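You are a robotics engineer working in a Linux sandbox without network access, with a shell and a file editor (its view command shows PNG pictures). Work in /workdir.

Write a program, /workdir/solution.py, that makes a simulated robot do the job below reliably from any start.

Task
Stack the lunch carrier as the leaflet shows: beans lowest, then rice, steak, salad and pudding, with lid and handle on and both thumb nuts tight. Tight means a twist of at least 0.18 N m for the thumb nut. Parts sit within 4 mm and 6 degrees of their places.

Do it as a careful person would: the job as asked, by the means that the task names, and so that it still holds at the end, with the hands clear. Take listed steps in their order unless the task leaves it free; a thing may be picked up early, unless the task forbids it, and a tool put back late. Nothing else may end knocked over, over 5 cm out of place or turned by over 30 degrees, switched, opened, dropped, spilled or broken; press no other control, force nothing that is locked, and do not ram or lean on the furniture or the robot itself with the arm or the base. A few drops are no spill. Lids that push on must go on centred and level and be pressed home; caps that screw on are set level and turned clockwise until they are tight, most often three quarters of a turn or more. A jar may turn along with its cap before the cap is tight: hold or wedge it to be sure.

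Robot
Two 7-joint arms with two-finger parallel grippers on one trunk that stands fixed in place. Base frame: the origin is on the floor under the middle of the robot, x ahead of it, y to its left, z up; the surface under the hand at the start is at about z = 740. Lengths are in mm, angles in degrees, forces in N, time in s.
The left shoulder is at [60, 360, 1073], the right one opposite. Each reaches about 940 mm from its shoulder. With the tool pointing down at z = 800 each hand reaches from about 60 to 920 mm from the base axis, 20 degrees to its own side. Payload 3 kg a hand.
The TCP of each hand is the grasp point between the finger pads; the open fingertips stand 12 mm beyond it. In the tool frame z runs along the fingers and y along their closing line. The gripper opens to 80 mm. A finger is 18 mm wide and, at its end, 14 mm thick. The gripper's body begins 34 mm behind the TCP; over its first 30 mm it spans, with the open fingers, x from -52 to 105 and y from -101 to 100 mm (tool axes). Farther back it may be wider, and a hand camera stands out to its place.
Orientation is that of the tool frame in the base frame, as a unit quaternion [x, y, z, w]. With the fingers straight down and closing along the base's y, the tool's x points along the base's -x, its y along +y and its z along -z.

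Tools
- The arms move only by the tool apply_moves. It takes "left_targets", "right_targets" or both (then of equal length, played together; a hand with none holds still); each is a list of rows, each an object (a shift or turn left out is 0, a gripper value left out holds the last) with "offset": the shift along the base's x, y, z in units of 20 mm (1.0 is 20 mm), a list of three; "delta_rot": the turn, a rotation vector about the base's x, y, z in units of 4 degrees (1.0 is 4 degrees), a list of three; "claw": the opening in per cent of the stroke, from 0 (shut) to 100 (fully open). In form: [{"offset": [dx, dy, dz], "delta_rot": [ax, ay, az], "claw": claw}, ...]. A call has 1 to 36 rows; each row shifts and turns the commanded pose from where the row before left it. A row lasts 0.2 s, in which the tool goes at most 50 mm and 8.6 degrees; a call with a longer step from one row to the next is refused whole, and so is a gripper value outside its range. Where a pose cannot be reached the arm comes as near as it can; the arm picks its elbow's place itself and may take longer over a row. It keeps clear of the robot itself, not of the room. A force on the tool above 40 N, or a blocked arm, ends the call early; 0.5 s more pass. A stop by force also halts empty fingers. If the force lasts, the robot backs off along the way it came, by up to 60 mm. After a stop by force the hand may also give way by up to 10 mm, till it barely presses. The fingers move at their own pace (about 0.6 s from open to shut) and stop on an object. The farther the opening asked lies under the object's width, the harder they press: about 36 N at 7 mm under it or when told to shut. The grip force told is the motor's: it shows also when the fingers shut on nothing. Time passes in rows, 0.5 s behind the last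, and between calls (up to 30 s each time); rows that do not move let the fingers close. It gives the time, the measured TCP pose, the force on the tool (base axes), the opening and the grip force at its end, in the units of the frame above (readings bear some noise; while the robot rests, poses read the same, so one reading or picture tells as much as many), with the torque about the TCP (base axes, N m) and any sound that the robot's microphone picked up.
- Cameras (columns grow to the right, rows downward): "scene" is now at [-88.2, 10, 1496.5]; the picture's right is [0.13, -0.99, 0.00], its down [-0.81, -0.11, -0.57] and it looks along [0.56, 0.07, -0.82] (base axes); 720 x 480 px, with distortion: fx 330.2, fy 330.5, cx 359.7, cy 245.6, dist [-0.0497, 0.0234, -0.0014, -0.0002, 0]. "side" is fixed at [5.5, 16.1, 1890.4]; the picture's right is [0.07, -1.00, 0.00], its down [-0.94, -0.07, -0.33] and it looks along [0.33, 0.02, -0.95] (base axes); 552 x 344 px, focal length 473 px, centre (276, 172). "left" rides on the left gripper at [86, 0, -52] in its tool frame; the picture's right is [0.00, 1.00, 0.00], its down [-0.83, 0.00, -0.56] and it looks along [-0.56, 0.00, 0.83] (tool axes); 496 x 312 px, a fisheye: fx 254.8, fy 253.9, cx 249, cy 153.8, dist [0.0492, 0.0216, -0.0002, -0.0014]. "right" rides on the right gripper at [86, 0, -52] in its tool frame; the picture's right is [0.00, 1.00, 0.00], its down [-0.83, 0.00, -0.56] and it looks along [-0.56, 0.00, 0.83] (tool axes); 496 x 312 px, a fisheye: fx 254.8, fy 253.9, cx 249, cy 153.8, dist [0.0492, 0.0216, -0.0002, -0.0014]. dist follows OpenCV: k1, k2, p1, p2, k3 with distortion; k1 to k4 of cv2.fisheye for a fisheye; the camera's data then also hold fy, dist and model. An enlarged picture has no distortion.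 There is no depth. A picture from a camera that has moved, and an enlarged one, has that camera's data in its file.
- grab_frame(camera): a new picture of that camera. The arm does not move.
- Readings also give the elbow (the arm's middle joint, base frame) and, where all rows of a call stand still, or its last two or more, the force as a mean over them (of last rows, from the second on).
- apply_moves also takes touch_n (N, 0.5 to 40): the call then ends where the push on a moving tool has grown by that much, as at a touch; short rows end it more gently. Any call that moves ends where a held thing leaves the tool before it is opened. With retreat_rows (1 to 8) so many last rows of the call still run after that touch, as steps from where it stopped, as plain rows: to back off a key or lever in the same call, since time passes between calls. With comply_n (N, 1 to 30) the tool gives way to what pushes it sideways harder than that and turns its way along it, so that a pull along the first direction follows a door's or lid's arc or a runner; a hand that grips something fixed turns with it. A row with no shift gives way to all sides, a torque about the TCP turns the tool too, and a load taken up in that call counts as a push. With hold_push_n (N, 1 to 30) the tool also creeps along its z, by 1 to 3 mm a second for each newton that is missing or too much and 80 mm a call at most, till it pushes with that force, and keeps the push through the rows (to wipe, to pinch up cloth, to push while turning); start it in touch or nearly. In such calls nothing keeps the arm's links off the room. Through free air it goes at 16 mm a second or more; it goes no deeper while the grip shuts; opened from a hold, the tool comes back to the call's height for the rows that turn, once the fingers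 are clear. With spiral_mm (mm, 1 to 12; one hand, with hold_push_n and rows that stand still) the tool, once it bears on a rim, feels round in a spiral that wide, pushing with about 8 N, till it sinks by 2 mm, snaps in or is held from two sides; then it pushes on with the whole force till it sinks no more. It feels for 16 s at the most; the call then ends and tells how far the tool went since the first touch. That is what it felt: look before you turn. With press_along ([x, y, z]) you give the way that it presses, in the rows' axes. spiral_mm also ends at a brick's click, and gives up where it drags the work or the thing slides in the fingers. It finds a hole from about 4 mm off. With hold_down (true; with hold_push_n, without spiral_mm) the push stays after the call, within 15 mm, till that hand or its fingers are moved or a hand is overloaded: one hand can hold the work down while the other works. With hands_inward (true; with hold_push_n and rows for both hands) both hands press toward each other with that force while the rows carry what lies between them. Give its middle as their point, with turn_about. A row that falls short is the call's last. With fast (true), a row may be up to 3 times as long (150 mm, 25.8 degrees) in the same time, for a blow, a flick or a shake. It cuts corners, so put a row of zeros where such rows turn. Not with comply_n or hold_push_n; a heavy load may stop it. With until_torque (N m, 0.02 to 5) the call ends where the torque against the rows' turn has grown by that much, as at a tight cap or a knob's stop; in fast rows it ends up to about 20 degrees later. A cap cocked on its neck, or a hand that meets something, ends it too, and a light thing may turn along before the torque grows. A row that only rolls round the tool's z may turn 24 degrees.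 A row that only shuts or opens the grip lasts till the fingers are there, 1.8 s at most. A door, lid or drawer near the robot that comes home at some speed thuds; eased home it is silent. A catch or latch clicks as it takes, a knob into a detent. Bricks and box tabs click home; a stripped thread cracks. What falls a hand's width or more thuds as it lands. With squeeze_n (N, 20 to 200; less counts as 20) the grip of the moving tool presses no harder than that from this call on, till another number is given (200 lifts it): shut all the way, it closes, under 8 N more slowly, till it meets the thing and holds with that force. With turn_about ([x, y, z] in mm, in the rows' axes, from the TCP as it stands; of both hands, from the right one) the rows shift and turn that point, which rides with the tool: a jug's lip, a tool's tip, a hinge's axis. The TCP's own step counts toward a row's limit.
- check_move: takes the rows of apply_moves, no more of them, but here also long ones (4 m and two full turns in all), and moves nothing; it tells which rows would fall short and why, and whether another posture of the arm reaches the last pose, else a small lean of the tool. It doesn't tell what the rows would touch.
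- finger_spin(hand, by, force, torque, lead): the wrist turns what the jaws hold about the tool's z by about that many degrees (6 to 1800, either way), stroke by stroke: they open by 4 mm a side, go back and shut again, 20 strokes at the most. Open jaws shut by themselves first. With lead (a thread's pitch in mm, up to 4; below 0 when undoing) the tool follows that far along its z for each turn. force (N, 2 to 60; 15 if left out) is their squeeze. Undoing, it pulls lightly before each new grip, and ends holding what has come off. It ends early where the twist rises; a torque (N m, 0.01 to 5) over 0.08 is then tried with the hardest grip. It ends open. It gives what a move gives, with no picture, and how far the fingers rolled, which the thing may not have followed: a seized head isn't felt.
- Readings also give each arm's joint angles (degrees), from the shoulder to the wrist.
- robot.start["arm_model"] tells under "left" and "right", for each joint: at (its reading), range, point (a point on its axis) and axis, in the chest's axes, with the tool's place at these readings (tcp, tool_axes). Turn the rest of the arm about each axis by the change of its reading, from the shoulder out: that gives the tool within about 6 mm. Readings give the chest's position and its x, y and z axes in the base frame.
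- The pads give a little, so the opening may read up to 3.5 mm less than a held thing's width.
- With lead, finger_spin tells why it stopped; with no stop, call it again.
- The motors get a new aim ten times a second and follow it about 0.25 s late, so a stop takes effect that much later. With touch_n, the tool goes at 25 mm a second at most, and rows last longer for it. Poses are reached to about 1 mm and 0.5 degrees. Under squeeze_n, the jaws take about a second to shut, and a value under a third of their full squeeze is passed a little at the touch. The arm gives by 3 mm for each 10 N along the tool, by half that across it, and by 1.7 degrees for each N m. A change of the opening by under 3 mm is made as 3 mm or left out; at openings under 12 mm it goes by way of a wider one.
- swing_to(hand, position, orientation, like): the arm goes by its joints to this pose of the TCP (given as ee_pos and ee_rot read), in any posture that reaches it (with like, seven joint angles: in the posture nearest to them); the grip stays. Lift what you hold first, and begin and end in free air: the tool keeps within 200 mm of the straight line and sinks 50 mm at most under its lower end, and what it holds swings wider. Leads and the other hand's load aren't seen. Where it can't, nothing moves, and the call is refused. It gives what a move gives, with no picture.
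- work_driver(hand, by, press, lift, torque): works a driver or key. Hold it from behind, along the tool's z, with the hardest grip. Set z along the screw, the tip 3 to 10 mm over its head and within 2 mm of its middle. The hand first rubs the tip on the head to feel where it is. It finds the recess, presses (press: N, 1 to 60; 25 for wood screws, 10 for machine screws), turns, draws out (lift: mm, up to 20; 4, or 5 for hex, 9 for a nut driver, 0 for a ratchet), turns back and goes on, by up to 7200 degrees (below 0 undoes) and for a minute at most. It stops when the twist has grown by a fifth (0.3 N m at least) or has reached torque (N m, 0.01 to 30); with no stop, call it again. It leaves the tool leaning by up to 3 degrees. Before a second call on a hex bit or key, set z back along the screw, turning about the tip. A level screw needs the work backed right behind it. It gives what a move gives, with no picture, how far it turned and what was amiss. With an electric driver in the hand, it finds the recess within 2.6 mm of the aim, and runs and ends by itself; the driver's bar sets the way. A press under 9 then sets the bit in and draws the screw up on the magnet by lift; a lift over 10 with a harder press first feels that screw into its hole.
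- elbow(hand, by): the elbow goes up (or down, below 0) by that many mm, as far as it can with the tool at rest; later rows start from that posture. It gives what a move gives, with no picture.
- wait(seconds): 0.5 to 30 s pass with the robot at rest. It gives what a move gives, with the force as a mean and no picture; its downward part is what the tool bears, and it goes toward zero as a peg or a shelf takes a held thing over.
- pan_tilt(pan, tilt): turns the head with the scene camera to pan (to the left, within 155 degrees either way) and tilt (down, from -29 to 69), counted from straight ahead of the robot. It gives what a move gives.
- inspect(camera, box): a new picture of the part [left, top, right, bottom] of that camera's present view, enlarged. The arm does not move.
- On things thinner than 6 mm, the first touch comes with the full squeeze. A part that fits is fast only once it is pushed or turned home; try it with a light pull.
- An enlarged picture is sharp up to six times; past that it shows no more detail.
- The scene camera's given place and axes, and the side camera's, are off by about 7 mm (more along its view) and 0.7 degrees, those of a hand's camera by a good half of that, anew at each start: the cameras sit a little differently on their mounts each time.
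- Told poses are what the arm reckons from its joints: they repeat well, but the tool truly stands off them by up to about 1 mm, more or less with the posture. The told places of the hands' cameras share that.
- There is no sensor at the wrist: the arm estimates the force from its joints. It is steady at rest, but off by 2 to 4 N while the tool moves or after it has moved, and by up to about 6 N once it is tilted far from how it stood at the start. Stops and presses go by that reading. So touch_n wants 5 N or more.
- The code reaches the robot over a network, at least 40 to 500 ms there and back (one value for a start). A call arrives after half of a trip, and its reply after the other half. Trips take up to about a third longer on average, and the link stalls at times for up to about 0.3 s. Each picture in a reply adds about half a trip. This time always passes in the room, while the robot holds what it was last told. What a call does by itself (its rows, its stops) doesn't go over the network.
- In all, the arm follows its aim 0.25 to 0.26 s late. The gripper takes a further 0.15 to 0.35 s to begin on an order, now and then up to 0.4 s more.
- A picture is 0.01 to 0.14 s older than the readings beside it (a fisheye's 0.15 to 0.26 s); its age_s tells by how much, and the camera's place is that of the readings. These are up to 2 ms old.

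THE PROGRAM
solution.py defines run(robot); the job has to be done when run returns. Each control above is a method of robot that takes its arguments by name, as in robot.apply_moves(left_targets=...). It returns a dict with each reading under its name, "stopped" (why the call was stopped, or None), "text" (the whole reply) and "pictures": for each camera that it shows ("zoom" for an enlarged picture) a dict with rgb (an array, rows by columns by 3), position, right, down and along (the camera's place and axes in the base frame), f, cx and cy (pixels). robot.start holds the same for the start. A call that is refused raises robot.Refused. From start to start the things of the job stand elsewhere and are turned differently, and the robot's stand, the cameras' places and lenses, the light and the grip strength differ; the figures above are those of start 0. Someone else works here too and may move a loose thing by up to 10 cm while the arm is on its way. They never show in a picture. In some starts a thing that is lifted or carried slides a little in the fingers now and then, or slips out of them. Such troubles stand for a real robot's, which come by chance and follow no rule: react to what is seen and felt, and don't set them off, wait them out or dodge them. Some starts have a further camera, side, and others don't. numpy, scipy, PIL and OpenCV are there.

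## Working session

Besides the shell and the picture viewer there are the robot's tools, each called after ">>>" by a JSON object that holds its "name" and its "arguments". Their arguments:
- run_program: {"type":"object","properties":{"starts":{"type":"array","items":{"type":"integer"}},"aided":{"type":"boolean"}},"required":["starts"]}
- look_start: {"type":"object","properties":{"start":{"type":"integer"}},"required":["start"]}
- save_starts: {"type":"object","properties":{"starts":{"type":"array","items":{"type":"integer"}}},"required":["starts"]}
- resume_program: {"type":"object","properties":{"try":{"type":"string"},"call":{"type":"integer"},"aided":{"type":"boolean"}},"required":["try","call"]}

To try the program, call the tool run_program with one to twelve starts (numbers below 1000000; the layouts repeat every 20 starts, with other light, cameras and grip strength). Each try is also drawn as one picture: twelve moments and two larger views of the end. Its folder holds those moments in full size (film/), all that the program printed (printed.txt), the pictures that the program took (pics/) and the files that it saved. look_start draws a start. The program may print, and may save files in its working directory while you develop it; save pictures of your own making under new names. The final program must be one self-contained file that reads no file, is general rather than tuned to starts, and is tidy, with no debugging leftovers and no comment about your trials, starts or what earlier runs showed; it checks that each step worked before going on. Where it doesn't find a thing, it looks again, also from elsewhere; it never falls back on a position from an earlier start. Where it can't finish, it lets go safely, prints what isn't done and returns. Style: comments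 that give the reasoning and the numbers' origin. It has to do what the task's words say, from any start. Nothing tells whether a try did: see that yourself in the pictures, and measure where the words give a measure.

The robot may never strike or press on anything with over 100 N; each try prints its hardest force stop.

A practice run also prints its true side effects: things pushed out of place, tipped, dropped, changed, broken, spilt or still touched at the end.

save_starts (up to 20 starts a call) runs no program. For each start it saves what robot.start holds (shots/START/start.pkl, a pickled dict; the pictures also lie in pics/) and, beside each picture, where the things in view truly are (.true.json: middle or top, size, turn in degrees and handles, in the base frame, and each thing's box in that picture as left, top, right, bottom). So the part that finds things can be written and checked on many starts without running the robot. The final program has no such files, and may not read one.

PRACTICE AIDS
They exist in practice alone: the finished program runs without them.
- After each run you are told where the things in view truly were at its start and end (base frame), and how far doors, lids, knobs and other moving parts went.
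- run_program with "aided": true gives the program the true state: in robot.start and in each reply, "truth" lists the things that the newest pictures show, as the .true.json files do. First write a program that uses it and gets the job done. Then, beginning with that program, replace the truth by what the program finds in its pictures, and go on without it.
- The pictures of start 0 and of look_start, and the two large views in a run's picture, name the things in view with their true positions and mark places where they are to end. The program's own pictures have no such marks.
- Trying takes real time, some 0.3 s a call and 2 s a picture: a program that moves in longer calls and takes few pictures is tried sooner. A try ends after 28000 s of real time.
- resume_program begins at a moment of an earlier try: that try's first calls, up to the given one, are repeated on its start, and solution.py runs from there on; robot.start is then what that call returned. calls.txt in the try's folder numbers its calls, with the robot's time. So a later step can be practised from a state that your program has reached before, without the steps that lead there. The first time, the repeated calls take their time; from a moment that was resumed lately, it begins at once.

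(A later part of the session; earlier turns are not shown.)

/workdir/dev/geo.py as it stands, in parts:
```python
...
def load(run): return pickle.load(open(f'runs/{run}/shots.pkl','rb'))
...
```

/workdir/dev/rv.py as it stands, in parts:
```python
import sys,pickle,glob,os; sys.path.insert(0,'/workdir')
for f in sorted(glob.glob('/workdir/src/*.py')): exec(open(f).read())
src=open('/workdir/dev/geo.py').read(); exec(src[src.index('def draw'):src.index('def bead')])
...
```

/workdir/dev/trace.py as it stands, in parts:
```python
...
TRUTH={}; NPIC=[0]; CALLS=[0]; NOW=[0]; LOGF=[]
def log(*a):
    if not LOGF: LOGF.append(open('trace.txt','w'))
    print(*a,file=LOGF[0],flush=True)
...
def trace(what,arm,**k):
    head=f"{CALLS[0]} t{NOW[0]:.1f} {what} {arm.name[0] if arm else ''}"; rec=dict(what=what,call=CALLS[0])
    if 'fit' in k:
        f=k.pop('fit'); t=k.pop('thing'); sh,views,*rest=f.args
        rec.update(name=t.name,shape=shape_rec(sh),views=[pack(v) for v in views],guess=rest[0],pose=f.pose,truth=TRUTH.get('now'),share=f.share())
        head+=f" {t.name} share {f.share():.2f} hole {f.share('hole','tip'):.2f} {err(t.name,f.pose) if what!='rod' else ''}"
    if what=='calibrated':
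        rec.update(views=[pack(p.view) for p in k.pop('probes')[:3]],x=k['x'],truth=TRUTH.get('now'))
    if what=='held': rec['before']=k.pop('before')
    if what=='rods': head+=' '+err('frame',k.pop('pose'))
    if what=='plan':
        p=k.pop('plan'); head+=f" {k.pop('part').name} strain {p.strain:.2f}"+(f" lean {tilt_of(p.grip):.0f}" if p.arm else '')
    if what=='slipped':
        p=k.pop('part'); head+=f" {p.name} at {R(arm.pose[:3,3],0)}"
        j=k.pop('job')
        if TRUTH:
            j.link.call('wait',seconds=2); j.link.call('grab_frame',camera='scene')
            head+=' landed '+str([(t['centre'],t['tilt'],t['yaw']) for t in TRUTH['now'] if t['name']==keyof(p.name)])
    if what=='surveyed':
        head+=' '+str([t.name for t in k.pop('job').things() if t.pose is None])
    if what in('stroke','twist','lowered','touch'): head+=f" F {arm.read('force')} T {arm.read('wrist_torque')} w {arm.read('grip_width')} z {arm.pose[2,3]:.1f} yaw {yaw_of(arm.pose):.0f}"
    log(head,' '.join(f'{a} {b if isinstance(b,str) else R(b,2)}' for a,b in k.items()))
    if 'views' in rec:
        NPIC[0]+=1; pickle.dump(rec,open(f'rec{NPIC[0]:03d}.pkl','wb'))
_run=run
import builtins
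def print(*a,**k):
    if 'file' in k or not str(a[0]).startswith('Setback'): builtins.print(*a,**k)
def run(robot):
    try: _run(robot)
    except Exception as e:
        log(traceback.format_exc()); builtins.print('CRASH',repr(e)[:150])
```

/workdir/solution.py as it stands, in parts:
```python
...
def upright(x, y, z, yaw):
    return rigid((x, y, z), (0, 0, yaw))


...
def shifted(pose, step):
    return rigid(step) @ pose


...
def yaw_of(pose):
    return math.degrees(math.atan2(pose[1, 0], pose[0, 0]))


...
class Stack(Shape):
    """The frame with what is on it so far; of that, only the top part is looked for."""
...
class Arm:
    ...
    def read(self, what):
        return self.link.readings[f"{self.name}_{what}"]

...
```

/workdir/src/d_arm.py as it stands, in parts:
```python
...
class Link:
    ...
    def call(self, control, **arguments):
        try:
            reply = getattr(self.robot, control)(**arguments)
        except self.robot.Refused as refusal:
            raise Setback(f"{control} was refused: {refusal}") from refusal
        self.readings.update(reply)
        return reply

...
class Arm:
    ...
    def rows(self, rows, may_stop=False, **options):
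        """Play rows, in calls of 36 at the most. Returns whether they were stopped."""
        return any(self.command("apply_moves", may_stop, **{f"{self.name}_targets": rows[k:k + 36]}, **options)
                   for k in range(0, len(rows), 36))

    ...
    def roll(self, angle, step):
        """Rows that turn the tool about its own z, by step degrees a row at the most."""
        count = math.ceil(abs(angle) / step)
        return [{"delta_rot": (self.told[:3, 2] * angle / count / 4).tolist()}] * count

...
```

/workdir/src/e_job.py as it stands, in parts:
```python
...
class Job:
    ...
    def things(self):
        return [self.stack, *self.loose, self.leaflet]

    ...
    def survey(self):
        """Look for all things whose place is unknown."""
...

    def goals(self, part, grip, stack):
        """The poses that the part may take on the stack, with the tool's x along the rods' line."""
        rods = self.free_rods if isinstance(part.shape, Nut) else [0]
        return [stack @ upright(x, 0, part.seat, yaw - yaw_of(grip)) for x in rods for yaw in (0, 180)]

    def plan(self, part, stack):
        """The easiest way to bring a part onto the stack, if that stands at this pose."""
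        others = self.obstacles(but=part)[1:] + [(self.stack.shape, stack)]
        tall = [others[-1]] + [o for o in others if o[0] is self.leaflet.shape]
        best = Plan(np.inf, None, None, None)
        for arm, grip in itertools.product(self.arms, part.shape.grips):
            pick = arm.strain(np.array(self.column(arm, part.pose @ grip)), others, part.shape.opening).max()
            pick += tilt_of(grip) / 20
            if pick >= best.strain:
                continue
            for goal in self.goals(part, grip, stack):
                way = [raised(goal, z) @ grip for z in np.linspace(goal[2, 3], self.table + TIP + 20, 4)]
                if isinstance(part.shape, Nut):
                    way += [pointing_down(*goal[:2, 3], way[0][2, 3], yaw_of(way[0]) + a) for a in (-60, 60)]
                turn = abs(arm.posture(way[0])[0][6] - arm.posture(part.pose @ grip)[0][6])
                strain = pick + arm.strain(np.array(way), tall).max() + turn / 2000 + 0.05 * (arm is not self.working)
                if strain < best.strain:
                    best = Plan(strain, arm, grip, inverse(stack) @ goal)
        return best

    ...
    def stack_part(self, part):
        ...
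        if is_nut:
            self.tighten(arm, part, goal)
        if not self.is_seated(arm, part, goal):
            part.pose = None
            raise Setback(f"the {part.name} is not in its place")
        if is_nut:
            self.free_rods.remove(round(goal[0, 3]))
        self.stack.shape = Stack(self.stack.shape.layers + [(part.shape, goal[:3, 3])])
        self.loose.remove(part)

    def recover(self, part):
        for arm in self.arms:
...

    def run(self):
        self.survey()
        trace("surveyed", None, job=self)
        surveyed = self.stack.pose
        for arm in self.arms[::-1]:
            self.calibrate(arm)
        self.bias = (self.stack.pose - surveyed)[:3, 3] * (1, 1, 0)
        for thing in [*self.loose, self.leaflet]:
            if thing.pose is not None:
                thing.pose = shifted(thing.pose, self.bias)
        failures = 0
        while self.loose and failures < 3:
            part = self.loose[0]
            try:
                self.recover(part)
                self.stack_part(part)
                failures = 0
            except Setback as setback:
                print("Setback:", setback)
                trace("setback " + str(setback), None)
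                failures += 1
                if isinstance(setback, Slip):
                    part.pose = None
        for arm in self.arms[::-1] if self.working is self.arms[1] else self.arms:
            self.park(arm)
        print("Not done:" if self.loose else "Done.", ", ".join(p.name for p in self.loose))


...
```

```bash
cd /workdir && python3 - <<'E'
import re
p='src/e_job.py'; s=open(p).read()
old=s[s.index('    def goals(self'):s.index('    def plan(self')]
new='''    def goals(self, part, grip, stack):
        """The poses that the part may take on the stack."""
        if not isinstance(part.shape, Nut):
            return [stack @ upright(0, 0, part.seat, yaw) for yaw in (0, 180)]
        # The jaws close across the rods' line, clear of the handle's posts.
        return [stack @ upright(x, 0, part.seat, yaw - yaw_of(grip)) for x in self.free_rods for yaw in (0, 180)]

'''
s=s.replace(old,new)
s=s.replace("""        self.loose.remove(part)
""","""        self.loose.remove(part)
        trace("checkpoint", None, job=self)
""")
s=s.replace('''    def run(self):
        self.survey()''','''    def prepare(self):
        self.survey()''')
s=s.replace('''                thing.pose = shifted(thing.pose, self.bias)
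        failures = 0''','''                thing.pose = shifted(thing.pose, self.bias)
        trace("checkpoint", None, job=self)

    def run(self):
        self.prepare()
        failures = 0''')
open(p,'w').write(s)
p='dev/trace.py'; s=open(p).read()
s=s.replace("""    if what=='surveyed':""","""    if what=='checkpoint':
        j=k.pop('job'); pickle.dump(state_of(j),open(f'state{CALLS[0]}.pkl','wb'))
    if what=='surveyed':""")
s=s.replace("""_run=run
""","""STATE=None
def state_of(j):
    names={id(p.shape):p.name for p in ALLPARTS}
    st=j.link.robot.start
    return dict(call=CALLS[0],table=j.table,bias=j.bias,free=j.free_rods,working=j.working.name if j.working else None,
        poses={t.name:t.pose for t in j.things()},layers=[(names[id(a)],b) for a,b in j.stack.shape.layers[1:]],
        mounts=[a.mount for a in j.arms],readings={k:v for k,v in j.link.readings.items() if k not in('pictures','text','truth')},
        fisheye={a.name:{k:(v if k!='rgb' else v.shape) for k,v in a.fisheye.items()} for a in j.arms})
ALLPARTS=[]
_parts=parts
def parts():
    ALLPARTS[:]=_parts(); return list(ALLPARTS)
def restore(j):
    S=STATE; by={t.name:t for t in j.things()}
    j.table,j.bias,j.free_rods=S['table'],S['bias'],S['free']
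    j.working=next((a for a in j.arms if a.name==S['working']),None)
    for n,p in S['poses'].items(): by[n].pose=p
    j.stack.shape=Stack(j.stack.shape.layers+[(by[n].shape,b) for n,b in S['layers']])
    j.loose=[p for p in j.loose if p.name in S['poses']]
    for a,m in zip(j.arms,S['mounts']): a.mount=m
    CALLS[0]=S['call']
class Resumed:
    def __init__(s,robot):
        s.r=robot; s.start=dict(STATE['readings']); s.start.update(robot.start)
        s.start['pictures']={n:dict(f,rgb=np.zeros(f['rgb'],np.uint8)) for n,f in STATE['fisheye'].items()}
    def __getattr__(s,k): return getattr(s.r,k)
_run=run
""")
s=s.replace("""    try: _run(robot)""","""    if STATE: robot=Resumed(robot); Job.prepare=restore
    try: _run(robot)""")
open(p,'w').write(s)
E
cat > build.sh <<'E'
#!/bin/sh
# ./build.sh            final program (trace calls stripped)
# ./build.sh dev [STATE.pkl] [EXTRA.py]   with tracing, optionally resumed from a checkpoint
cd /workdir
if [ "$1" = dev ]; then
  cat src/*.py dev/trace.py > solution.py; shift
  for f in "$@"; do case $f in
    *.pkl) python3 -c "import base64,sys;print('import base64;STATE=pickle.loads(base64.b64decode(%r))'%base64.b64encode(open('$f','rb').read()))" >> solution.py;;
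    *) cat $f >> solution.py;; esac; done
else
  python3 dev/strip.py > solution.py
fi
python3 -m pyflakes solution.py 2>/dev/null; python3 -c "import solution"
E
cat > dev/strip.py <<'E'
import ast,glob
s=''.join(open(f).read() for f in sorted(glob.glob('/workdir/src/*.py')))
drop=set()
for n in ast.walk(ast.parse(s)):
    if isinstance(n,ast.Expr) and isinstance(n.value,ast.Call) and getattr(n.value.func,'id','')=='trace': drop|=set(range(n.lineno,n.end_lineno+1))
import re
out='\n'.join(l for k,l in enumerate(s.split('\n'),1) if k not in drop)
print(re.sub(r'\n{4,}','\n\n\n',out).rstrip())
E
./build.sh dev; head -5 runs/016_start3/calls.txt; sed -n 290,294p runs/016_start3/calls.txt | cut -c1-200
```

```text
1 1.1 s apply_moves
2 3.4 s swing_to
3 4.9 s swing_to
4 6.3 s apply_moves
5 8.2 s swing_to
290 482.8 s apply_moves
291 484.2 s apply_moves
292 484.6 s inspect
293 486.5 s apply_moves
294 488.1 s swing_to
```

>>> {"name": "run_program", "arguments": {"starts": [3,10], "aided": true}}

```text
start 3: the program ran to its end; ended at 255 s after 146 calls; force stops 0; side effects: none; picture: runs/017_start3/film.png
truly, at the start (base frame, mm): carrier frame middle [637.0, 13.0, 862.0], turned 113.0 degrees; bean pan middle [518.0, 463.0, 761.0], turned -96.0 degrees; rice pan middle [555.0, -188.0, 761.0], turned 158.0 degrees; steak pan middle [302.0, -63.0, 761.0], turned 90.0 degrees; salad pan middle [318.0, 333.0, 761.0], turned -75.0 degrees; pudding pan middle [512.0, 229.0, 761.0], turned -56.0 degrees; carrier lid middle [630.0, -420.0, 752.0], turned -126.0 degrees; carrying handle middle [459.0, 23.0, 762.0], turned -66.0 degrees; thumb nut middle [410.0, -284.0, 747.0], turned -100.0 degrees; thumb nut middle [339.0, -336.0, 747.0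], turned -96.0 degrees; carrier leaflet middle [755.0, 451.0, 873.0], turned -94.0 degrees
truly, at the end (base frame, mm): carrier frame middle [637.0, 13.0, 862.0], turned 113.0 degrees; bean pan middle [503.0, 466.0, 761.0], turned -83.0 degrees; rice pan middle [555.0, -188.0, 761.0], turned 158.0 degrees; steak pan middle [302.0, -63.0, 761.0], turned 90.0 degrees; salad pan middle [318.0, 333.0, 761.0], turned -75.0 degrees; pudding pan middle [512.0, 229.0, 761.0], turned -56.0 degrees; carrier lid middle [630.0, -420.0, 752.0], turned -126.0 degrees; carrying handle middle [459.0, 23.0, 762.0], turned -66.0 degrees; thumb nut middle [410.0, -284.0, 747.0], turned -100.0 degrees; thumb nut middle [339.0, -336.0, 747.0], turned -96.0 degrees
Not done: bean pan, rice pan, steak pan, salad pan, pudding pan, lid, handle, first thumb nut, second thumb nut

start 10: the program ran to its end; ended at 859 s after 512 calls; force stops 0; side effects: none; picture: runs/017_start10/film.png
truly, at the start (base frame, mm): carrier frame middle [497.0, -37.0, 862.0], turned 178.0 degrees; bean pan middle [614.0, 331.0, 761.0], turned -53.0 degrees; rice pan middle [702.0, -149.0, 761.0], turned -63.0 degrees; steak pan middle [427.0, 148.0, 761.0], turned -64.0 degrees; salad pan middle [443.0, 372.0, 761.0], turned -89.0 degrees; pudding pan middle [622.0, 140.0, 761.0], turned 5.0 degrees; carrier lid middle [510.0, -316.0, 752.0], turned 78.0 degrees; carrying handle middle [726.0, -434.0, 762.0], turned 153.0 degrees; thumb nut middle [596.0, -537.0, 747.0], turned 76.0 degrees; thumb nut middle [483.0, -166.0, 747.0], turned -26.0 degrees; carrier leaflet middle [894.0, 283.0, 873.0], turned -92.0 degrees
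truly, at the end (base frame, mm): carrier frame middle [498.0, -35.0, 862.0], turned 174.0 degrees; bean pan middle [499.0, -35.0, 768.0], turned -6.0 degrees; rice pan middle [499.0, -36.0, 806.0], turned -6.0 degrees; steak pan middle [499.0, -35.0, 844.0], turned -6.0 degrees; salad pan middle [499.0, -36.0, 882.0], turned 174.0 degrees; pudding pan middle [499.0, -35.0, 920.0], turned -5.0 degrees; carrier lid middle [499.0, -36.0, 947.0], turned 174.0 degrees; carrying handle middle [497.0, -35.0, 981.0], turned 174.0 degrees; thumb nut middle [429.0, -28.0, 972.0], turned 150.0 degrees; thumb nut middle [568.0, -42.0, 971.0], turned 45.0 degrees
Done.
```

```bash
cd /workdir && tail -32 runs/017_start3/trace.txt | cut -c1-220; echo; grep -A90 "plan . handle" runs/017_start10/trace.txt | cut -c1-230; ls runs/017_start10/state*
```

```text
49 t107.9 stack l frame share 0.97 hole 0.93 err [-0.4, -1.6, -0.5] -0.5 tilt 0.2/0 
53 t111.6 rod l frame share 0.89 hole 1.00  off [-0.41, 0.83, 0.1]
54 t111.6 rod l frame share 0.91 hole 0.91  off [-0.54, 0.57, 0.32]
54 t111.6 rods l err [-0.5, -1.2, -0.2] -0.6 tilt 0.0/0 
60 t121.8 located l bean pan share 0.89 hole 1.00 err [0.3, 0.1, 0.1] -0.1 tilt 0.1/0 
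62 t124.1 located l bean pan share 0.87 hole 1.00 err [0.0, 0.0, 0.4] -0.2 tilt 0.1/0 
   ! 65 t131.1 apply_moves stopped in row 5 (left hand): the held thing left the tool; the comman []
65 t131.1 setback it slipped out of the fingers  
75 t142.1 plan l bean pan strain 0.20 lean 0 
82 t161.3 stack l frame share 0.96 hole 0.93 err [-0.4, -1.3, -0.3] -0.5 tilt 0.2/0 
86 t165.2 rod l frame share 0.85 hole 1.00  off [-0.6, 0.64, 0.04]
87 t165.2 rod l frame share 0.75 hole 0.52  off [-0.6, 0.57, 0.24]
87 t165.2 rods l err [-0.6, -1.0, -0.2] -0.5 tilt 0.0/0 
93 t175.6 located l bean pan share 0.89 hole 1.00 err [0.0, 0.4, 0.0] -0.5 tilt 0.1/0 
95 t177.9 located l bean pan share 0.86 hole 1.00 err [-0.0, 0.5, 0.1] -0.5 tilt 0.1/0 
99 t184.7 held l bean pan share 0.64 hole 0.69 err [0.0, 0.0, 0.1] -0.4 tilt 0.7/1 slid [0.07, -0.86, -0.64, 0.75, 0.41, -0.04]
   ! 100 t187.6 apply_moves stopped in row 6 (left hand): the held thing left the tool; the comman ['heard: thud']
100 t187.6 slipped l bean pan at [444.0, 471.0, 1046.0] landed [([498.0, 465.0, 761.0], 0, -84.0)] 
105 t193.6 seated l bean pan share 0.18 hole 0.26 err [132.2, -452.4, 6.2] 17.4 tilt 0.2/0 shift [-6.07, 0.57, -0.54]
105 t193.6 setback it slipped out of the fingers  
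114 t201.7 plan l bean pan strain 0.21 lean 0 
121 t217.9 stack l frame share 0.97 hole 0.93 err [-0.6, -1.4, -0.6] -0.5 tilt 0.2/0 
125 t221.8 rod l frame share 0.55 hole 0.73  off [-0.36, 0.86, 0.16]
126 t221.8 rod l frame share 0.89 hole 0.85  off [-0.39, 0.52, 0.46]
126 t221.8 rods l err [-0.6, -1.1, -0.1] -0.6 tilt 0.0/0 
132 t232.0 located l bean pan share 0.89 hole 1.00 err [0.0, -0.1, -0.1] 0.2 tilt 0.1/0 
134 t234.4 located l bean pan share 0.87 hole 1.00 err [-0.0, 0.2, 0.3] 0.2 tilt 0.1/0 
138 t241.5 held l bean pan share 0.61 hole 0.73 err [0.4, -0.7, -0.3] 0.3 tilt 0.7/1 slid [-0.12, -0.62, -0.5, 0.41, -0.1, -0.22]
   ! 139 t244.2 apply_moves stopped in row 5 (left hand): the held thing left the tool; the comman ['heard: thud']
139 t244.2 slipped l bean pan at [446.0, 460.0, 1028.0] landed [([503.0, 466.0, 761.0], 0, -83.0)] 
144 t250.4 seated l bean pan share 0.00 hole 0.00 err [128.4, -459.1, 6.9] 13.9 tilt 0.0/0 shift [-5.0, -5.0, 0.0]
144 t250.4 setback it slipped out of the fingers  

253 t372.3 plan r handle strain 0.01 lean 0 
258 t379.5 stack r frame share 0.72 hole 0.60 err [2.1, -0.6, -0.9] -0.2 tilt 0.0/0 
262 t382.0 rod r frame share 0.95 hole 0.85  off [-1.02, -0.27, 0.58]
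263 t382.0 rod r frame share 0.93 hole 0.85  off [-1.29, 0.11, 0.41]
263 t382.0 rods r err [1.1, -0.6, -0.7] -0.1 tilt 0.0/0 
268 t390.8 located r handle share 0.93 hole 1.00 err [1.5, -0.7, -0.3] -0.1 tilt 0.2/0 
270 t392.7 located r handle share 0.79 hole 1.00 err [1.7, -1.1, -0.2] 0.1 tilt 0.5/0 
274 t399.1 held r handle share 0.83 hole 1.00 err [1.4, -1.2, -0.7] 0.3 tilt 0.7/0 slid [-0.7, -0.78, -1.25, -0.2, 0.76, -0.03]
279 t408.0 held r handle share 0.75 hole 0.71 err [2.8, -2.1, 1.1] -0.0 tilt 0.2/1 slid [1.47, -0.71, -0.86, -0.06, -0.18, 0.27]
279 t408.0 aligned r miss 1.53
282 t411.3 held r handle share 0.79 hole 0.69 err [2.3, -2.8, 0.0] -0.1 tilt 0.6/0 slid [0.1, -0.05, -0.04, -0.02, 0.13, 0.04]
282 t411.3 entered r off [[1.06, -0.32, -8.8], [1.06, -0.28, -9.73]]
284 t413.1 held r handle share 0.79 hole 0.62 err [2.0, -2.6, 1.4] -0.5 tilt 0.4/0 slid [0.47, 0.1, -0.31, 0.29, -0.56, 0.29]
284 t413.1 lowered r F [-2.0, -3.8, 0.4] T [-0.07, -0.11, 0.24] w 61.8 z 992.0 yaw -92 off 1.66
287 t416.2 seated r handle share 0.79 hole 0.79 err [1.0, -0.3, -0.5] -0.1 tilt 0.4/0 shift [-1.09, 1.17, 0.2]
287 t416.2 checkpoint  
287 t416.2 plan r first thumb nut strain 1.18 lean 0 
292 t423.7 stack r frame share 0.62 hole 0.67 err [1.0, 0.3, -1.2] -0.3 tilt 0.4/0 
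295 t426.1 rod r frame share 0.62 hole 0.67  off [0.1, -1.38, -0.13]
295 t426.1 rods r err [1.8, -0.8, -1.4] -0.3 tilt 0.0/0 
300 t434.8 located r first thumb nut share 0.95 hole 1.00 err [2.0, -1.2, -0.0]  tilt 0.1/0 
302 t436.5 located r first thumb nut share 0.94 hole 1.00 err [1.7, -1.9, 0.7]  tilt 0.1/0 
306 t442.9 held r first thumb nut share 0.99 hole 1.00 err [1.8, -1.0, -0.6]  tilt 0.4/0 slid [-0.95, -0.19, 0.24, 0.01, -0.2, -0.0]
310 t449.8 held r first thumb nut share 1.00 hole 1.00 err [0.7, -0.7, -0.2]  tilt 0.3/0 slid [0.47, 0.09, -0.25, 0.29, 0.2, 0.0]
310 t449.8 aligned r miss 0.94
313 t452.8 held r first thumb nut share 0.92 hole 1.00 err [1.5, -0.9, -0.6]  tilt 0.4/1 slid [-1.15, -0.05, 0.68, 0.04, 0.1, -0.0]
313 t452.8 entered r off [[0.72, -0.27, -1.25]]
316 t455.0 held r first thumb nut share 0.97 hole 1.00 err [1.0, -1.3, -0.4]  tilt 0.1/1 slid [0.57, 0.06, -0.28, 0.2, -0.32, 0.0]
316 t455.0 aligned r miss 0.35
318 t457.8 held r first thumb nut share 0.90 hole 1.00 err [1.8, -0.3, -0.8]  tilt 0.6/1 slid [-0.25, -0.07, 0.1, -0.54, 0.19, -0.0]
318 t457.8 entered r off [[-0.01, 0.47, -8.43]]
320 t459.1 held r first thumb nut share 0.90 hole 1.00 err [1.5, -0.3, -0.9]  tilt 0.6/0 slid [0.03, -0.01, 0.1, 0.08, -0.74, -0.0]
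320 t459.1 lowered r F [-5.1, -0.5, 2.0] T [0.1, -0.08, 0.14] w 25.8 z 985.6 yaw 177 off -0.09
325 t468.5 stroke r F [-0.6, 4.3, -0.4] T [-0.09, -0.29, 0.01] w 25.3 z 984.2 yaw 117 stroke 0.0 before 0.03 stopped 0.0 joints [36.1, 14.1, -4.2, 113.5, 1.3, 52.4, 94.1]
329 t477.3 stroke r F [2.1, -3.2, -0.7] T [-0.01, -0.12, 0.14] w 26.8 z 983.8 yaw 117 stroke 1.0 before 0.05 stopped 0.0 joints [34.7, 14.2, -2.7, 113.3, 0.5, 52.7, 94.8]
333 t487.1 stroke r F [0.7, 0.2, 0.1] T [0.05, -0.28, 0.1] w 26.8 z 983.2 yaw 117 stroke 2.0 before -0.04 stopped 0.0 joints [36.0, 14.2, -4.4, 113.5, 2.3, 52.3, 93.6]
337 t495.9 stroke r F [1.0, -2.0, -0.6] T [-0.02, -0.35, 0.01] w 25.3 z 983.3 yaw 117 stroke 3.0 before 0.09 stopped 0.0 joints [34.7, 14.2, -2.9, 113.5, 0.9, 52.2, 94.2]
341 t504.2 stroke r F [0.2, 1.7, 0.1] T [0.04, -0.15, 0.11] w 26.6 z 983.6 yaw 117 stroke 4.0 before 0.06 stopped 0.0 joints [36.1, 14.1, -4.2, 113.5, 1.6, 52.2, 94.1]
345 t513.0 stroke r F [-0.7, 0.4, -0.3] T [0.05, -0.11, 0.05] w 26.8 z 982.6 yaw 117 stroke 5.0 before 0.06 stopped 0.0 joints [34.8, 14.2, -2.7, 113.6, 0.3, 51.9, 94.8]
349 t521.4 stroke r F [1.6, -0.2, 0.1] T [0.05, -0.21, 0.0] w 25.1 z 982.9 yaw 117 stroke 6.0 before 0.05 stopped 0.0 joints [36.2, 14.2, -4.2, 113.5, 0.9, 52.2, 95.0]
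353 t530.8 stroke r F [2.8, -1.6, 0.1] T [0.0, -0.18, 0.04] w 26.8 z 982.6 yaw 117 stroke 7.0 before 0.01 stopped 0.0 joints [37.8, 14.4, -6.0, 113.3, 1.8, 52.5, 94.1]
357 t540.7 stroke r F [2.8, 2.1, -1.0] T [-0.05, -0.11, -0.08] w 26.8 z 981.4 yaw 117 stroke 8.0 before 0.13 stopped 0.0 joints [36.0, 14.2, -4.1, 113.8, 1.1, 51.8, 94.6]
361 t550.0 stroke r F [1.6, -2.0, -0.8] T [-0.13, -0.27, 0.02] w 25.3 z 981.5 yaw 117 stroke 9.0 before 0.08 stopped 0.0 joints [37.3, 14.3, -5.6, 113.6, 1.7, 52.0, 93.6]
365 t560.4 stroke r F [1.7, 1.2, -0.1] T [-0.16, -0.16, 0.1] w 26.8 z 981.2 yaw 117 stroke 10.0 before -0.02 stopped 0.0 joints [35.5, 14.3, -3.7, 113.7, 1.5, 51.9, 93.9]
369 t569.1 stroke r F [0.1, 2.0, -0.4] T [-0.11, -0.36, 0.15] w 26.8 z 980.1 yaw 117 stroke 11.0 before 0.11 stopped 0.0 joints [37.0, 14.4, -5.1, 113.7, 1.2, 51.9, 94.5]
373 t577.7 stroke r F [-0.4, 0.0, -0.6] T [-0.09, -0.13, 0.1] w 25.1 z 980.4 yaw 117 stroke 12.0 before 0.23 stopped 0.0 joints [35.4, 14.4, -3.4, 113.6, 0.6, 52.0, 95.0]
377 t586.1 stroke r F [2.3, 0.4, -1.3] T [-0.02, -0.07, 0.14] w 26.8 z 979.7 yaw 117 stroke 13.0 before 0.1 stopped 0.0 joints [36.5, 14.4, -4.8, 113.7, 1.9, 52.0, 93.8]
381 t595.9 stroke r F [-0.4, 2.0, -3.3] T [0.03, -0.31, 0.0] w 26.8 z 978.9 yaw 117 stroke 14.0 before 0.01 stopped 0.0 joints [38.1, 14.5, -6.2, 113.9, 1.6, 51.6, 94.1]
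385 t605.3 stroke r F [3.6, -3.0, -0.8] T [0.09, -0.03, 0.05] w 25.3 z 979.6 yaw 117 stroke 15.0 before 0.12 stopped 0.0 joints [36.2, 14.3, -4.3, 114.0, 1.2, 51.4, 93.9]
389 t614.1 stroke r F [3.2, -1.5, 0.4] T [0.0, -0.1, 0.05] w 26.8 z 978.4 yaw 117 stroke 16.0 before 0.06 stopped 0.0 joints [37.4, 14.6, -5.7, 113.7, 2.2, 51.8, 93.8]
393 t622.5 stroke r F [2.3, 0.0, -1.1] T [-0.04, -0.06, 0.07] w 26.6 z 979.4 yaw 117 stroke 17.0 before 0.08 stopped 0.0 joints [35.5, 14.3, -3.7, 113.9, 1.6, 51.6, 94.0]
397 t631.0 stroke r F [2.2, -2.9, 0.0] T [-0.09, -0.1, 0.19] w 25.1 z 978.9 yaw 117 stroke 18.0 before 0.17 stopped 0.0 joints [37.0, 14.3, -5.3, 114.1, 2.0, 51.3, 93.5]
401 t639.1 stroke r F [-0.6, -2.0, -0.9] T [0.09, -0.22, -0.09] w 25.1 z 979.0 yaw 156 stroke 19.0 before 0.12 stopped 1.0 joints [32.0, 14.4, 0.1, 113.9, -0.5, 51.6, 56.6]
402 t640.3 twist r F [-1.2, -1.6, -1.1] T [0.08, -0.23, -0.04] w 36.1 z 978.9 yaw 156 held -0.09
404 t641.5 seated r first thumb nut share 0.87 hole 0.90 err [0.6, -0.7, 0.4]  tilt 0.5/0 shift [-0.22, -2.01, 0.76]
404 t641.5 checkpoint  
404 t641.5 plan r second thumb nut strain 0.45 lean 0 
409 t648.2 stack r frame share 0.64 hole 0.56 err [0.9, -0.1, 0.2] 0.2 tilt 0.4/0 
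412 t651.1 rod r frame share 0.95 hole 0.88  off [1.42, -0.33, 0.47]
412 t651.1 rods r err [1.6, 0.0, -0.8] 0.2 tilt 0.0/0 
417 t659.7 located r second thumb nut share 1.00 hole 1.00 err [1.2, -0.4, -0.1]  tilt 0.1/0 
419 t661.4 located r second thumb nut share 0.98 hole 1.00 err [0.9, 0.2, 0.7]  tilt 0.2/0 
423 t667.7 held r second thumb nut share 0.93 hole 1.00 err [0.7, -0.9, -0.2]  tilt 0.3/0 slid [-0.97, -0.02, -1.3, 0.52, -0.1, -0.0]
428 t675.2 held r second thumb nut share 1.00 hole 1.00 err [1.7, -1.0, -0.9]  tilt 0.8/0 slid [-0.23, -0.09, 0.21, -0.52, -0.46, 0.0]
428 t675.2 aligned r miss 1.95
431 t678.7 held r second thumb nut share 1.00 hole 1.00 err [1.4, -1.0, -1.2]  tilt 0.2/1 slid [0.12, -0.0, -0.1, -0.08, -0.04, -0.0]
431 t678.7 entered r off [[-0.5, -0.01, -9.42]]
433 t679.9 held r second thumb nut share 0.97 hole 1.00 err [1.1, -0.5, -0.6]  tilt 0.3/1 slid [0.56, 0.06, -0.34, -0.45, 0.13, -0.0]
433 t679.9 lowered r F [-1.4, 0.7, -1.2] T [-0.16, -0.24, 0.13] w 26.6 z 984.9 yaw 174 off 0.65
438 t690.3 stroke r F [-0.1, 0.4, -2.2] T [0.03, -0.04, 0.01] w 25.3 z 984.4 yaw 114 stroke 0.0 before 0.06 stopped 0.0 joints [35.9, -2.2, 6.0, 135.0, 0.2, 47.3, 108.0]
442 t699.4 stroke r F [-5.4, 2.0, 0.0] T [0.02, -0.31, 0.14] w 26.8 z 984.9 yaw 114 stroke 1.0 before 0.06 stopped 0.0 joints [33.1, -2.1, 9.0, 134.7, 0.2, 47.7, 107.9]
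446 t708.6 stroke r F [-2.8, -4.9, -1.4] T [0.11, -0.32, 0.04] w 26.8 z 984.5 yaw 114 stroke 2.0 before 0.01 stopped 0.0 joints [30.5, -2.3, 11.2, 135.1, 1.1, 47.2, 107.3]
450 t717.4 stroke r F [-1.9, -2.9, -0.9] T [0.14, -0.2, 0.13] w 25.1 z 983.8 yaw 113 stroke 3.0 before 0.23 stopped 0.0 joints [28.5, -2.3, 13.3, 135.2, 0.8, 46.9, 107.9]
454 t726.0 stroke r F [-4.8, 1.5, -0.8] T [0.06, -0.16, 0.19] w 26.8 z 983.5 yaw 114 stroke 4.0 before 0.17 stopped 0.0 joints [26.9, -2.2, 15.0, 135.1, 0.9, 46.9, 107.7]
458 t737.3 stroke r F [-0.8, -1.7, -0.3] T [0.17, -0.08, 0.08] w 26.8 z 982.4 yaw 114 stroke 5.0 before -0.03 stopped 0.0 joints [25.6, -2.2, 16.3, 135.2, 1.0, 46.8, 107.7]
462 t746.5 stroke r F [-1.6, -0.9, -0.6] T [-0.1, -0.02, 0.1] w 25.1 z 982.7 yaw 113 stroke 6.0 before 0.0 stopped 0.0 joints [24.5, -2.2, 17.3, 135.2, 1.1, 46.9, 107.6]
466 t755.5 stroke r F [-0.8, -0.9, -0.7] T [0.17, -0.27, 0.02] w 26.8 z 982.4 yaw 114 stroke 7.0 before 0.13 stopped 0.0 joints [23.6, -2.2, 18.4, 135.2, 0.9, 46.9, 107.7]
470 t765.3 stroke r F [-1.0, -1.2, -0.1] T [0.07, -0.03, 0.07] w 26.8 z 982.0 yaw 114 stroke 8.0 before 0.04 stopped 0.0 joints [23.0, -2.1, 19.0, 135.1, 0.9, 46.9, 107.4]
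474 t774.7 stroke r F [-2.8, 0.0, -1.0] T [0.32, -0.03, 0.05] w 25.1 z 982.7 yaw 114 stroke 9.0 before 0.06 stopped 0.0 joints [22.3, -2.1, 19.5, 135.1, 1.2, 47.0, 107.3]
478 t783.8 stroke r F [-0.9, -0.8, 0.7] T [0.08, -0.07, 0.19] w 26.8 z 981.6 yaw 114 stroke 10.0 before 0.07 stopped 0.0 joints [21.7, -2.2, 20.3, 135.4, 1.0, 46.5, 107.6]
482 t792.8 stroke r F [-2.3, -1.4, 0.2] T [0.02, -0.19, 0.12] w 26.8 z 981.5 yaw 114 stroke 11.0 before 0.07 stopped 0.0 joints [21.1, -2.1, 20.7, 135.3, 1.0, 46.6, 107.4]
486 t801.5 stroke r F [-1.0, -0.4, -1.2] T [0.16, -0.08, 0.25] w 25.1 z 981.4 yaw 114 stroke 12.0 before 0.05 stopped 0.0 joints [20.9, -2.0, 21.0, 135.1, 1.2, 46.8, 107.5]
490 t810.6 stroke r F [0.4, 1.5, -0.1] T [0.18, -0.14, 0.12] w 26.8 z 981.4 yaw 114 stroke 13.0 before 0.02 stopped 0.0 joints [20.4, -2.2, 21.6, 135.3, 1.1, 46.5, 107.6]
494 t822.0 stroke r F [-1.0, -0.7, -1.0] T [0.04, -0.01, 0.08] w 26.8 z 980.5 yaw 114 stroke 14.0 before -0.04 stopped 0.0 joints [20.3, -2.0, 21.5, 135.3, 1.2, 46.5, 107.4]
498 t830.8 stroke r F [-2.4, -0.1, -0.5] T [-0.04, -0.14, -0.01] w 25.3 z 979.4 yaw 114 stroke 15.0 before 0.02 stopped 0.0 joints [20.2, -1.9, 21.7, 135.3, 1.0, 46.5, 107.4]
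502 t841.6 stroke r F [-0.4, 3.0, -0.3] T [0.08, -0.06, 0.21] w 26.8 z 980.4 yaw 114 stroke 16.0 before 0.02 stopped 0.0 joints [20.2, -1.6, 21.8, 134.6, 0.1, 47.6, 108.1]
506 t851.5 stroke r F [-1.6, -2.7, 0.9] T [0.28, -0.09, 0.0] w 25.1 z 980.1 yaw 128 stroke 17.0 before 0.12 stopped 1.0 joints [20.0, -1.8, 21.8, 135.1, 1.2, 46.7, 93.4]
507 t852.7 twist r F [-1.2, -1.7, 0.5] T [0.29, -0.07, 0.05] w 36.1 z 980.1 yaw 128 held 0.0
509 t853.9 seated r second thumb nut share 0.86 hole 0.57 err [0.3, 0.2, 0.6]  tilt 0.4/0 shift [-0.61, 0.18, 1.33]
509 t853.9 checkpoint  
runs/017_start10/state113.pkl
runs/017_start10/state146.pkl
runs/017_start10/state183.pkl
runs/017_start10/state217.pkl
runs/017_start10/state253.pkl
runs/017_start10/state287.pkl
runs/017_start10/state40.pkl
runs/017_start10/state404.pkl
runs/017_start10/state509.pkl
runs/017_start10/state75.pkl
```

View /workdir/runs/017_start10/film.png

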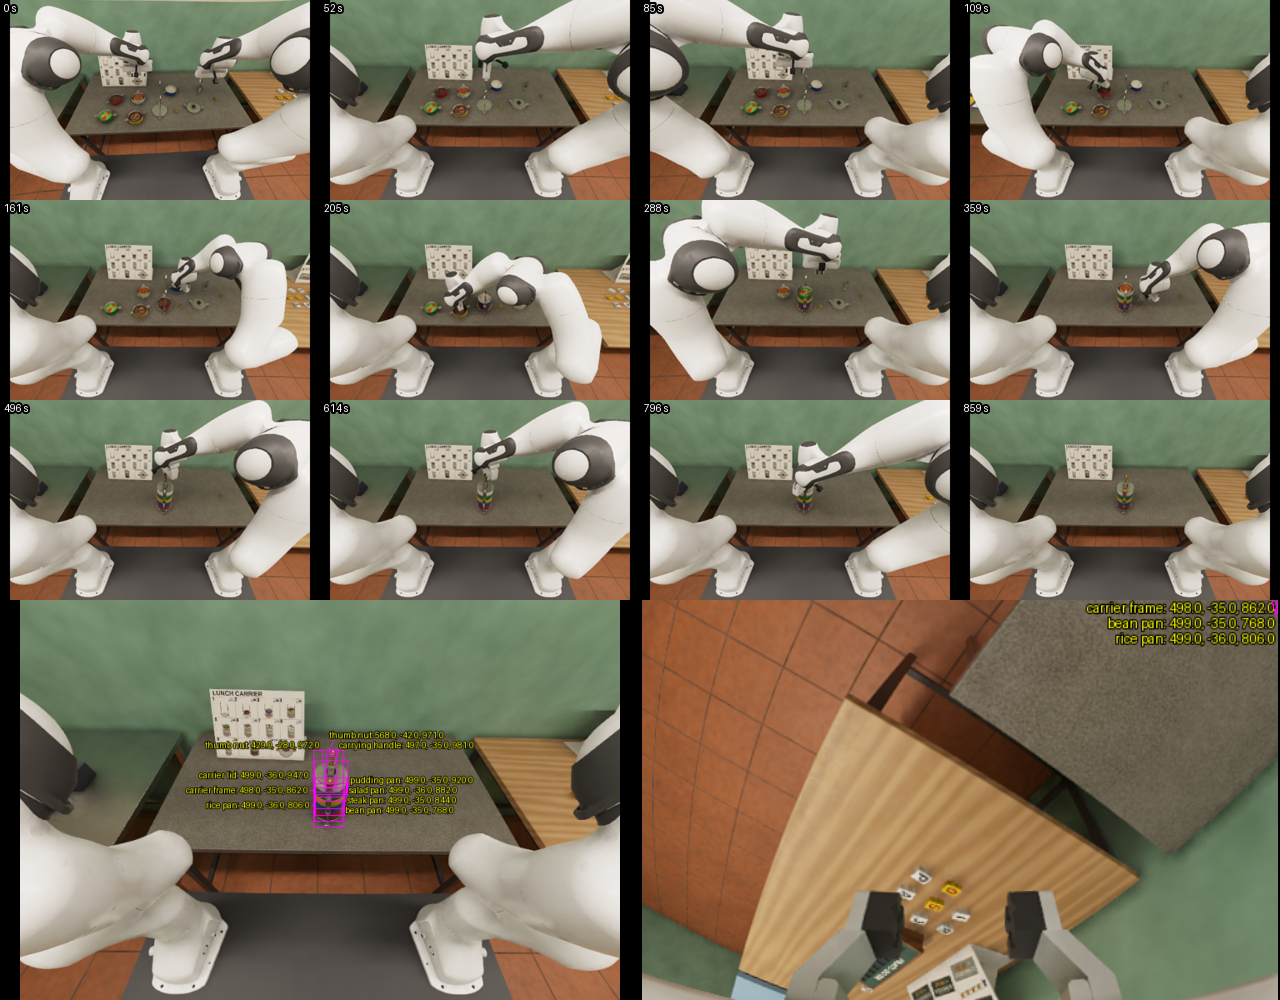

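```bash
cd /workdir && grep -H -E "left the tool|slipped .* at" runs/01[0-7]*/trace.txt runs/01[0-7]*/printed.txt 2>/dev/null | cut -c1-190 | sed 's/apply_moves stopped in//; s/the held thing left the tool; the comman//' | head -60; python3 - <<'E'
import pickle,glob
r=pickle.load(open(sorted(glob.glob('runs/017_start10/rec*.pkl'))[-1],'rb'))
for t in r['truth']: print(t)
E
```

```text
runs/012_start0/trace.txt:   ! 208 t400.6  row 4 (right hand): the held thing left the tool; the comma []
runs/012_start0/trace.txt:208 t400.6 slipped r steak pan at [381.0, 188.0, 992.0] 
runs/015_start18/trace.txt:   ! 62 t110.9  row 6 (left hand):  ['heard: thud']
runs/015_start18/trace.txt:62 t110.9 slipped l bean pan at [621.0, 427.0, 1046.0] landed [([635.0, 480.0, 761.0], 0, 160.0)] 
runs/015_start18/trace.txt:   ! 231 t333.7  row 4 (left hand):  []
runs/015_start4/trace.txt:   ! 203 t291.0  row 5 (left hand):  ['heard: thud']
runs/015_start4/trace.txt:203 t291.0 slipped l pudding pan at [559.0, 354.0, 1037.0] landed [([561.0, 298.0, 761.0], 0, -11.0)] 
runs/015_start4/trace.txt:   ! 275 t376.9 swing_to stopped (right hand): ded pose []
runs/015_start4/trace.txt:275 t376.9 slipped r lid at [463.0, -280.0, 826.0] landed [([451.0, -306.0, 752.0], 0, 38.0)] 
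runs/015_start4/trace.txt:   ! 350 t461.4 swing_to stopped (right hand): ded pose ['heard: thud']
runs/015_start4/trace.txt:350 t461.4 slipped r handle at [378.0, 30.0, 1040.0] landed [([345.0, 36.0, 750.0], 95, -96.0)] 
runs/016_start3/trace.txt:   ! 242 t411.7  row 6 (right hand): the held thing left the tool; the comma ['heard: thud']
runs/016_start3/trace.txt:242 t411.7 slipped r lid at [675.0, -193.0, 1032.0] landed [([675.0, -192.0, 752.0], 0, -91.0)] 
runs/017_start3/trace.txt:   ! 65 t131.1  row 5 (left hand):  []
runs/017_start3/trace.txt:   ! 100 t187.6  row 6 (left hand):  ['heard: thud']
runs/017_start3/trace.txt:100 t187.6 slipped l bean pan at [444.0, 471.0, 1046.0] landed [([498.0, 465.0, 761.0], 0, -84.0)] 
runs/017_start3/trace.txt:   ! 139 t244.2  row 5 (left hand):  ['heard: thud']
runs/017_start3/trace.txt:139 t244.2 slipped l bean pan at [446.0, 460.0, 1028.0] landed [([503.0, 466.0, 761.0], 0, -83.0)] 
runs/011_start6/printed.txt:   ! 88  row 10 (left hand): ded pose is now the measured one ['heard: thud']
runs/011_start6/printed.txt:   ! 187  row 1 (right hand): ded pose is now the measured one ['heard: thud']
{'name': 'carrier frame', 'centre': [498.0, -35.0, 862.0], 'size': [162.0, 120.0, 244.0], 'yaw': 174.0, 'tilt': 0, 'foot_top_z': [740.0, 984.0]}
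{'name': 'bean pan', 'centre': [499.0, -35.0, 768.0], 'size': [162.0, 111.0, 42.0], 'yaw': -6.0, 'tilt': 0, 'foot_top_z': [746.0, 789.0]}
{'name': 'rice pan', 'centre': [499.0, -36.0, 806.0], 'size': [162.0, 111.0, 42.0], 'yaw': -6.0, 'tilt': 0, 'foot_top_z': [784.0, 827.0]}
{'name': 'steak pan', 'centre': [499.0, -35.0, 844.0], 'size': [162.0, 111.0, 42.0], 'yaw': -6.0, 'tilt': 0, 'foot_top_z': [822.0, 865.0]}
{'name': 'salad pan', 'centre': [499.0, -36.0, 882.0], 'size': [162.0, 111.0, 42.0], 'yaw': 174.0, 'tilt': 0, 'foot_top_z': [860.0, 903.0]}
{'name': 'pudding pan', 'centre': [499.0, -35.0, 920.0], 'size': [162.0, 111.0, 42.0], 'yaw': -5.0, 'tilt': 0, 'foot_top_z': [898.0, 941.0]}
{'name': 'carrier lid', 'centre': [499.0, -36.0, 947.0], 'size': [162.0, 112.0, 24.0], 'yaw': 174.0, 'tilt': 0, 'foot_top_z': [934.0, 959.0]}
{'name': 'carrying handle', 'centre': [497.0, -35.0, 981.0], 'size': [162.0, 22.0, 44.0], 'yaw': 174.0, 'tilt': 0, 'foot_top_z': [958.0, 1003.0]}
{'name': 'thumb nut', 'centre': [429.0, -28.0, 972.0], 'size': [27.0, 27.0, 14.0], 'yaw': 150.0, 'tilt': 0, 'foot_top_z': [965.0, 979.0]}
{'name': 'thumb nut', 'centre': [568.0, -42.0, 971.0], 'size': [27.0, 27.0, 14.0], 'yaw': 45.0, 'tilt': 0, 'foot_top_z': [964.0, 978.0]}
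```

```bash
cd /workdir && python3 - <<'E'
import pickle,glob
last=None
for f in sorted(glob.glob('runs/017_start10/rec*.pkl')):
    r=pickle.load(open(f,'rb'))
    t=[(t['centre'],t['yaw']) for t in r['truth'] if t['name']=='carrier frame']
    if t and t!=last: print(r['call'],r['what'],r.get('name'),t); last=t
E
cat dev/rv.py | head -40; FULL=1 python3 dev/rv.py 017_start10 302 306 320 404
```

```text
25 calibrated None [([497.0, -37.0, 862.0], 178.0)]
404 seated first thumb nut [([498.0, -35.0, 862.0], 174.0)]
import sys,pickle,glob,os; sys.path.insert(0,'/workdir')
for f in sorted(glob.glob('/workdir/src/*.py')): exec(open(f).read())
src=open('/workdir/dev/geo.py').read(); exec(src[src.index('def draw'):src.index('def bead')])
def unpack(d):
    p=dict(rgb=d['rgb'] if d['rgb'].ndim==3 else cv2.imdecode(d['rgb'],1),position=d['told'][:3,3],right=d['told'][:3,0],down=d['told'][:3,1],along=d['told'][:3,2],f=d['f'],cx=d['centre'][0]+.5,cy=d['centre'][1]+.5)
    v=View(p,np.eye(4),d['tool'],d['opening']); v.pose=d['pose']; return v
def recs(run):
    for f in sorted(glob.glob(f'/workdir/runs/{run}/rec*.pkl')):
        r=pickle.load(open(f,'rb')); r['file']=f; yield r
def shape_of(r):
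    n,k=r['shape'] if isinstance(r,dict) else r
    if n=='Stack': return Stack([(shape_of(a),b) for a,b in k])
    return globals()[n](**k)
def show(rs,path='/workdir/pics/m.png',cols=4,size=380,crop=True):
    ims=[]
    for r in rs:
        for d in r['views']:
            v=unpack(d); ims.append(draw(v,[Probes(shape_of(r),v,r['pose']).search(.6)],crop=crop)); cv2.putText(ims[-1],str(r['call']),(5,40),0,1.2,(0,0,255),2)
    sheet(ims,path,cols,size)
if __name__=='__main__':
    C=[int(a) for a in sys.argv[2:]]; show([r for r in recs(sys.argv[1]) if r['call'] in C and 'shape' in r],crop=not os.environ.get('FULL'))
```

View /workdir/pics/m.png

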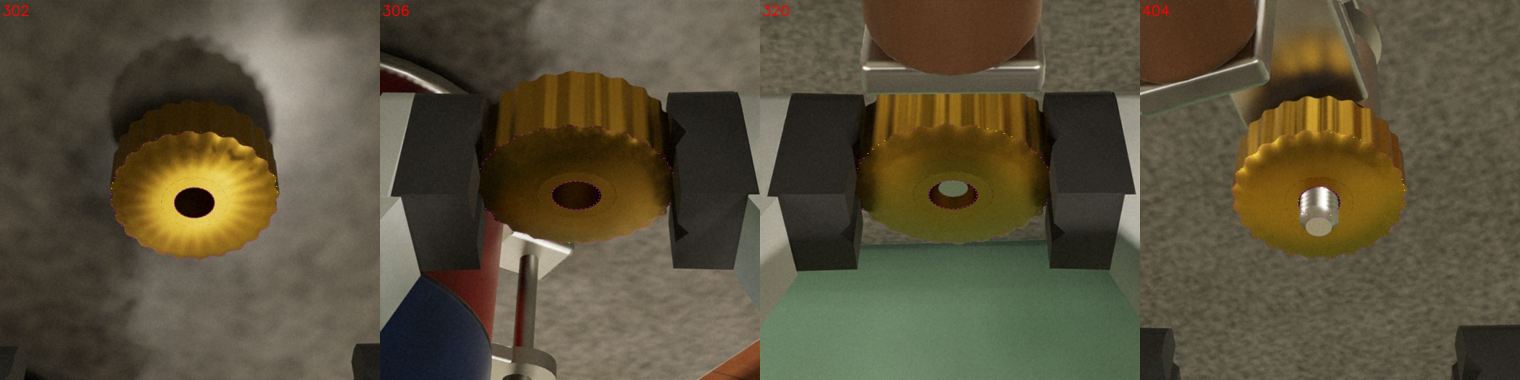

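```bash
cd /workdir && cat > dev/x_nut.py <<'E'
def _run(robot):
    j=Job(robot); restore(j); arm=j.arms[1]
    def rd(tag):
        j.link.call('grab_frame',camera='right')
        T=[(t['name'][:9],t['yaw']) for t in TRUTH['now'] if t['name']=='carrier frame' or (t['name']=='thumb nut' and t['centre'][2]>900)]
        log(tag,f"yaw {yaw_of(arm.pose):.1f} T {arm.read('wrist_torque')} F {arm.read('force')} w {arm.read('grip_width')} g {arm.read('grip_force')}",T)
    rd('start')
    arm.rows([{"claw":45}]+arm.roll(-120,23)); rd('back')
    arm.rows([{"claw":0}],squeeze_n=200); rd('shut')
    arm.rows(arm.roll(50,8)); rd('50')
    for k in range(16):
        arm.rows(arm.roll(4,4)+[{},{},{}]); rd(f'+{4*k+54}')
        if abs(arm.read('wrist_torque')[2])>0.7: break
    arm.rows([{"claw":45},{},{}]); rd('open')
E
./build.sh dev runs/017_start10/state287.pkl dev/x_nut.py
```

```text
(no output)
```

>>> {"name": "resume_program", "arguments": {"try": "runs/017_start10", "call": 397, "aided": true}}

```text
start 10: the program ran to its end; ended at 664 s after 41 calls; force stops 0; side effects: none; picture: runs/018_start10/film.png
truly, at the start (base frame, mm): carrier frame middle [497.0, -37.0, 862.0], turned 178.0 degrees; bean pan middle [614.0, 331.0, 761.0], turned -53.0 degrees; rice pan middle [702.0, -149.0, 761.0], turned -63.0 degrees; steak pan middle [427.0, 148.0, 761.0], turned -64.0 degrees; salad pan middle [443.0, 372.0, 761.0], turned -89.0 degrees; pudding pan middle [622.0, 140.0, 761.0], turned 5.0 degrees; carrier lid middle [510.0, -316.0, 752.0], turned 78.0 degrees; carrying handle middle [726.0, -434.0, 762.0], turned 153.0 degrees; thumb nut middle [596.0, -537.0, 747.0], turned 76.0 degrees; thumb nut middle [483.0, -166.0,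 747.0], turned -26.0 degrees; carrier leaflet middle [894.0, 283.0, 873.0], turned -92.0 degrees
truly, at the end (base frame, mm): carrier frame middle [498.0, -34.0, 862.0], turned 174.0 degrees; bean pan middle [498.0, -33.0, 768.0], turned -6.0 degrees; rice pan middle [498.0, -34.0, 806.0], turned -6.0 degrees; steak pan middle [499.0, -34.0, 844.0], turned -6.0 degrees; salad pan middle [499.0, -34.0, 882.0], turned 174.0 degrees; pudding pan middle [499.0, -34.0, 920.0], turned -6.0 degrees; carrier lid middle [499.0, -34.0, 950.0], turned 174.0 degrees; carrying handle middle [499.0, -33.0, 984.0], turned 174.0 degrees; thumb nut middle [596.0, -537.0, 747.0], turned 76.0 degrees; thumb nut middle [568.0, -42.0, 971.0], turned -17.0 degrees
```

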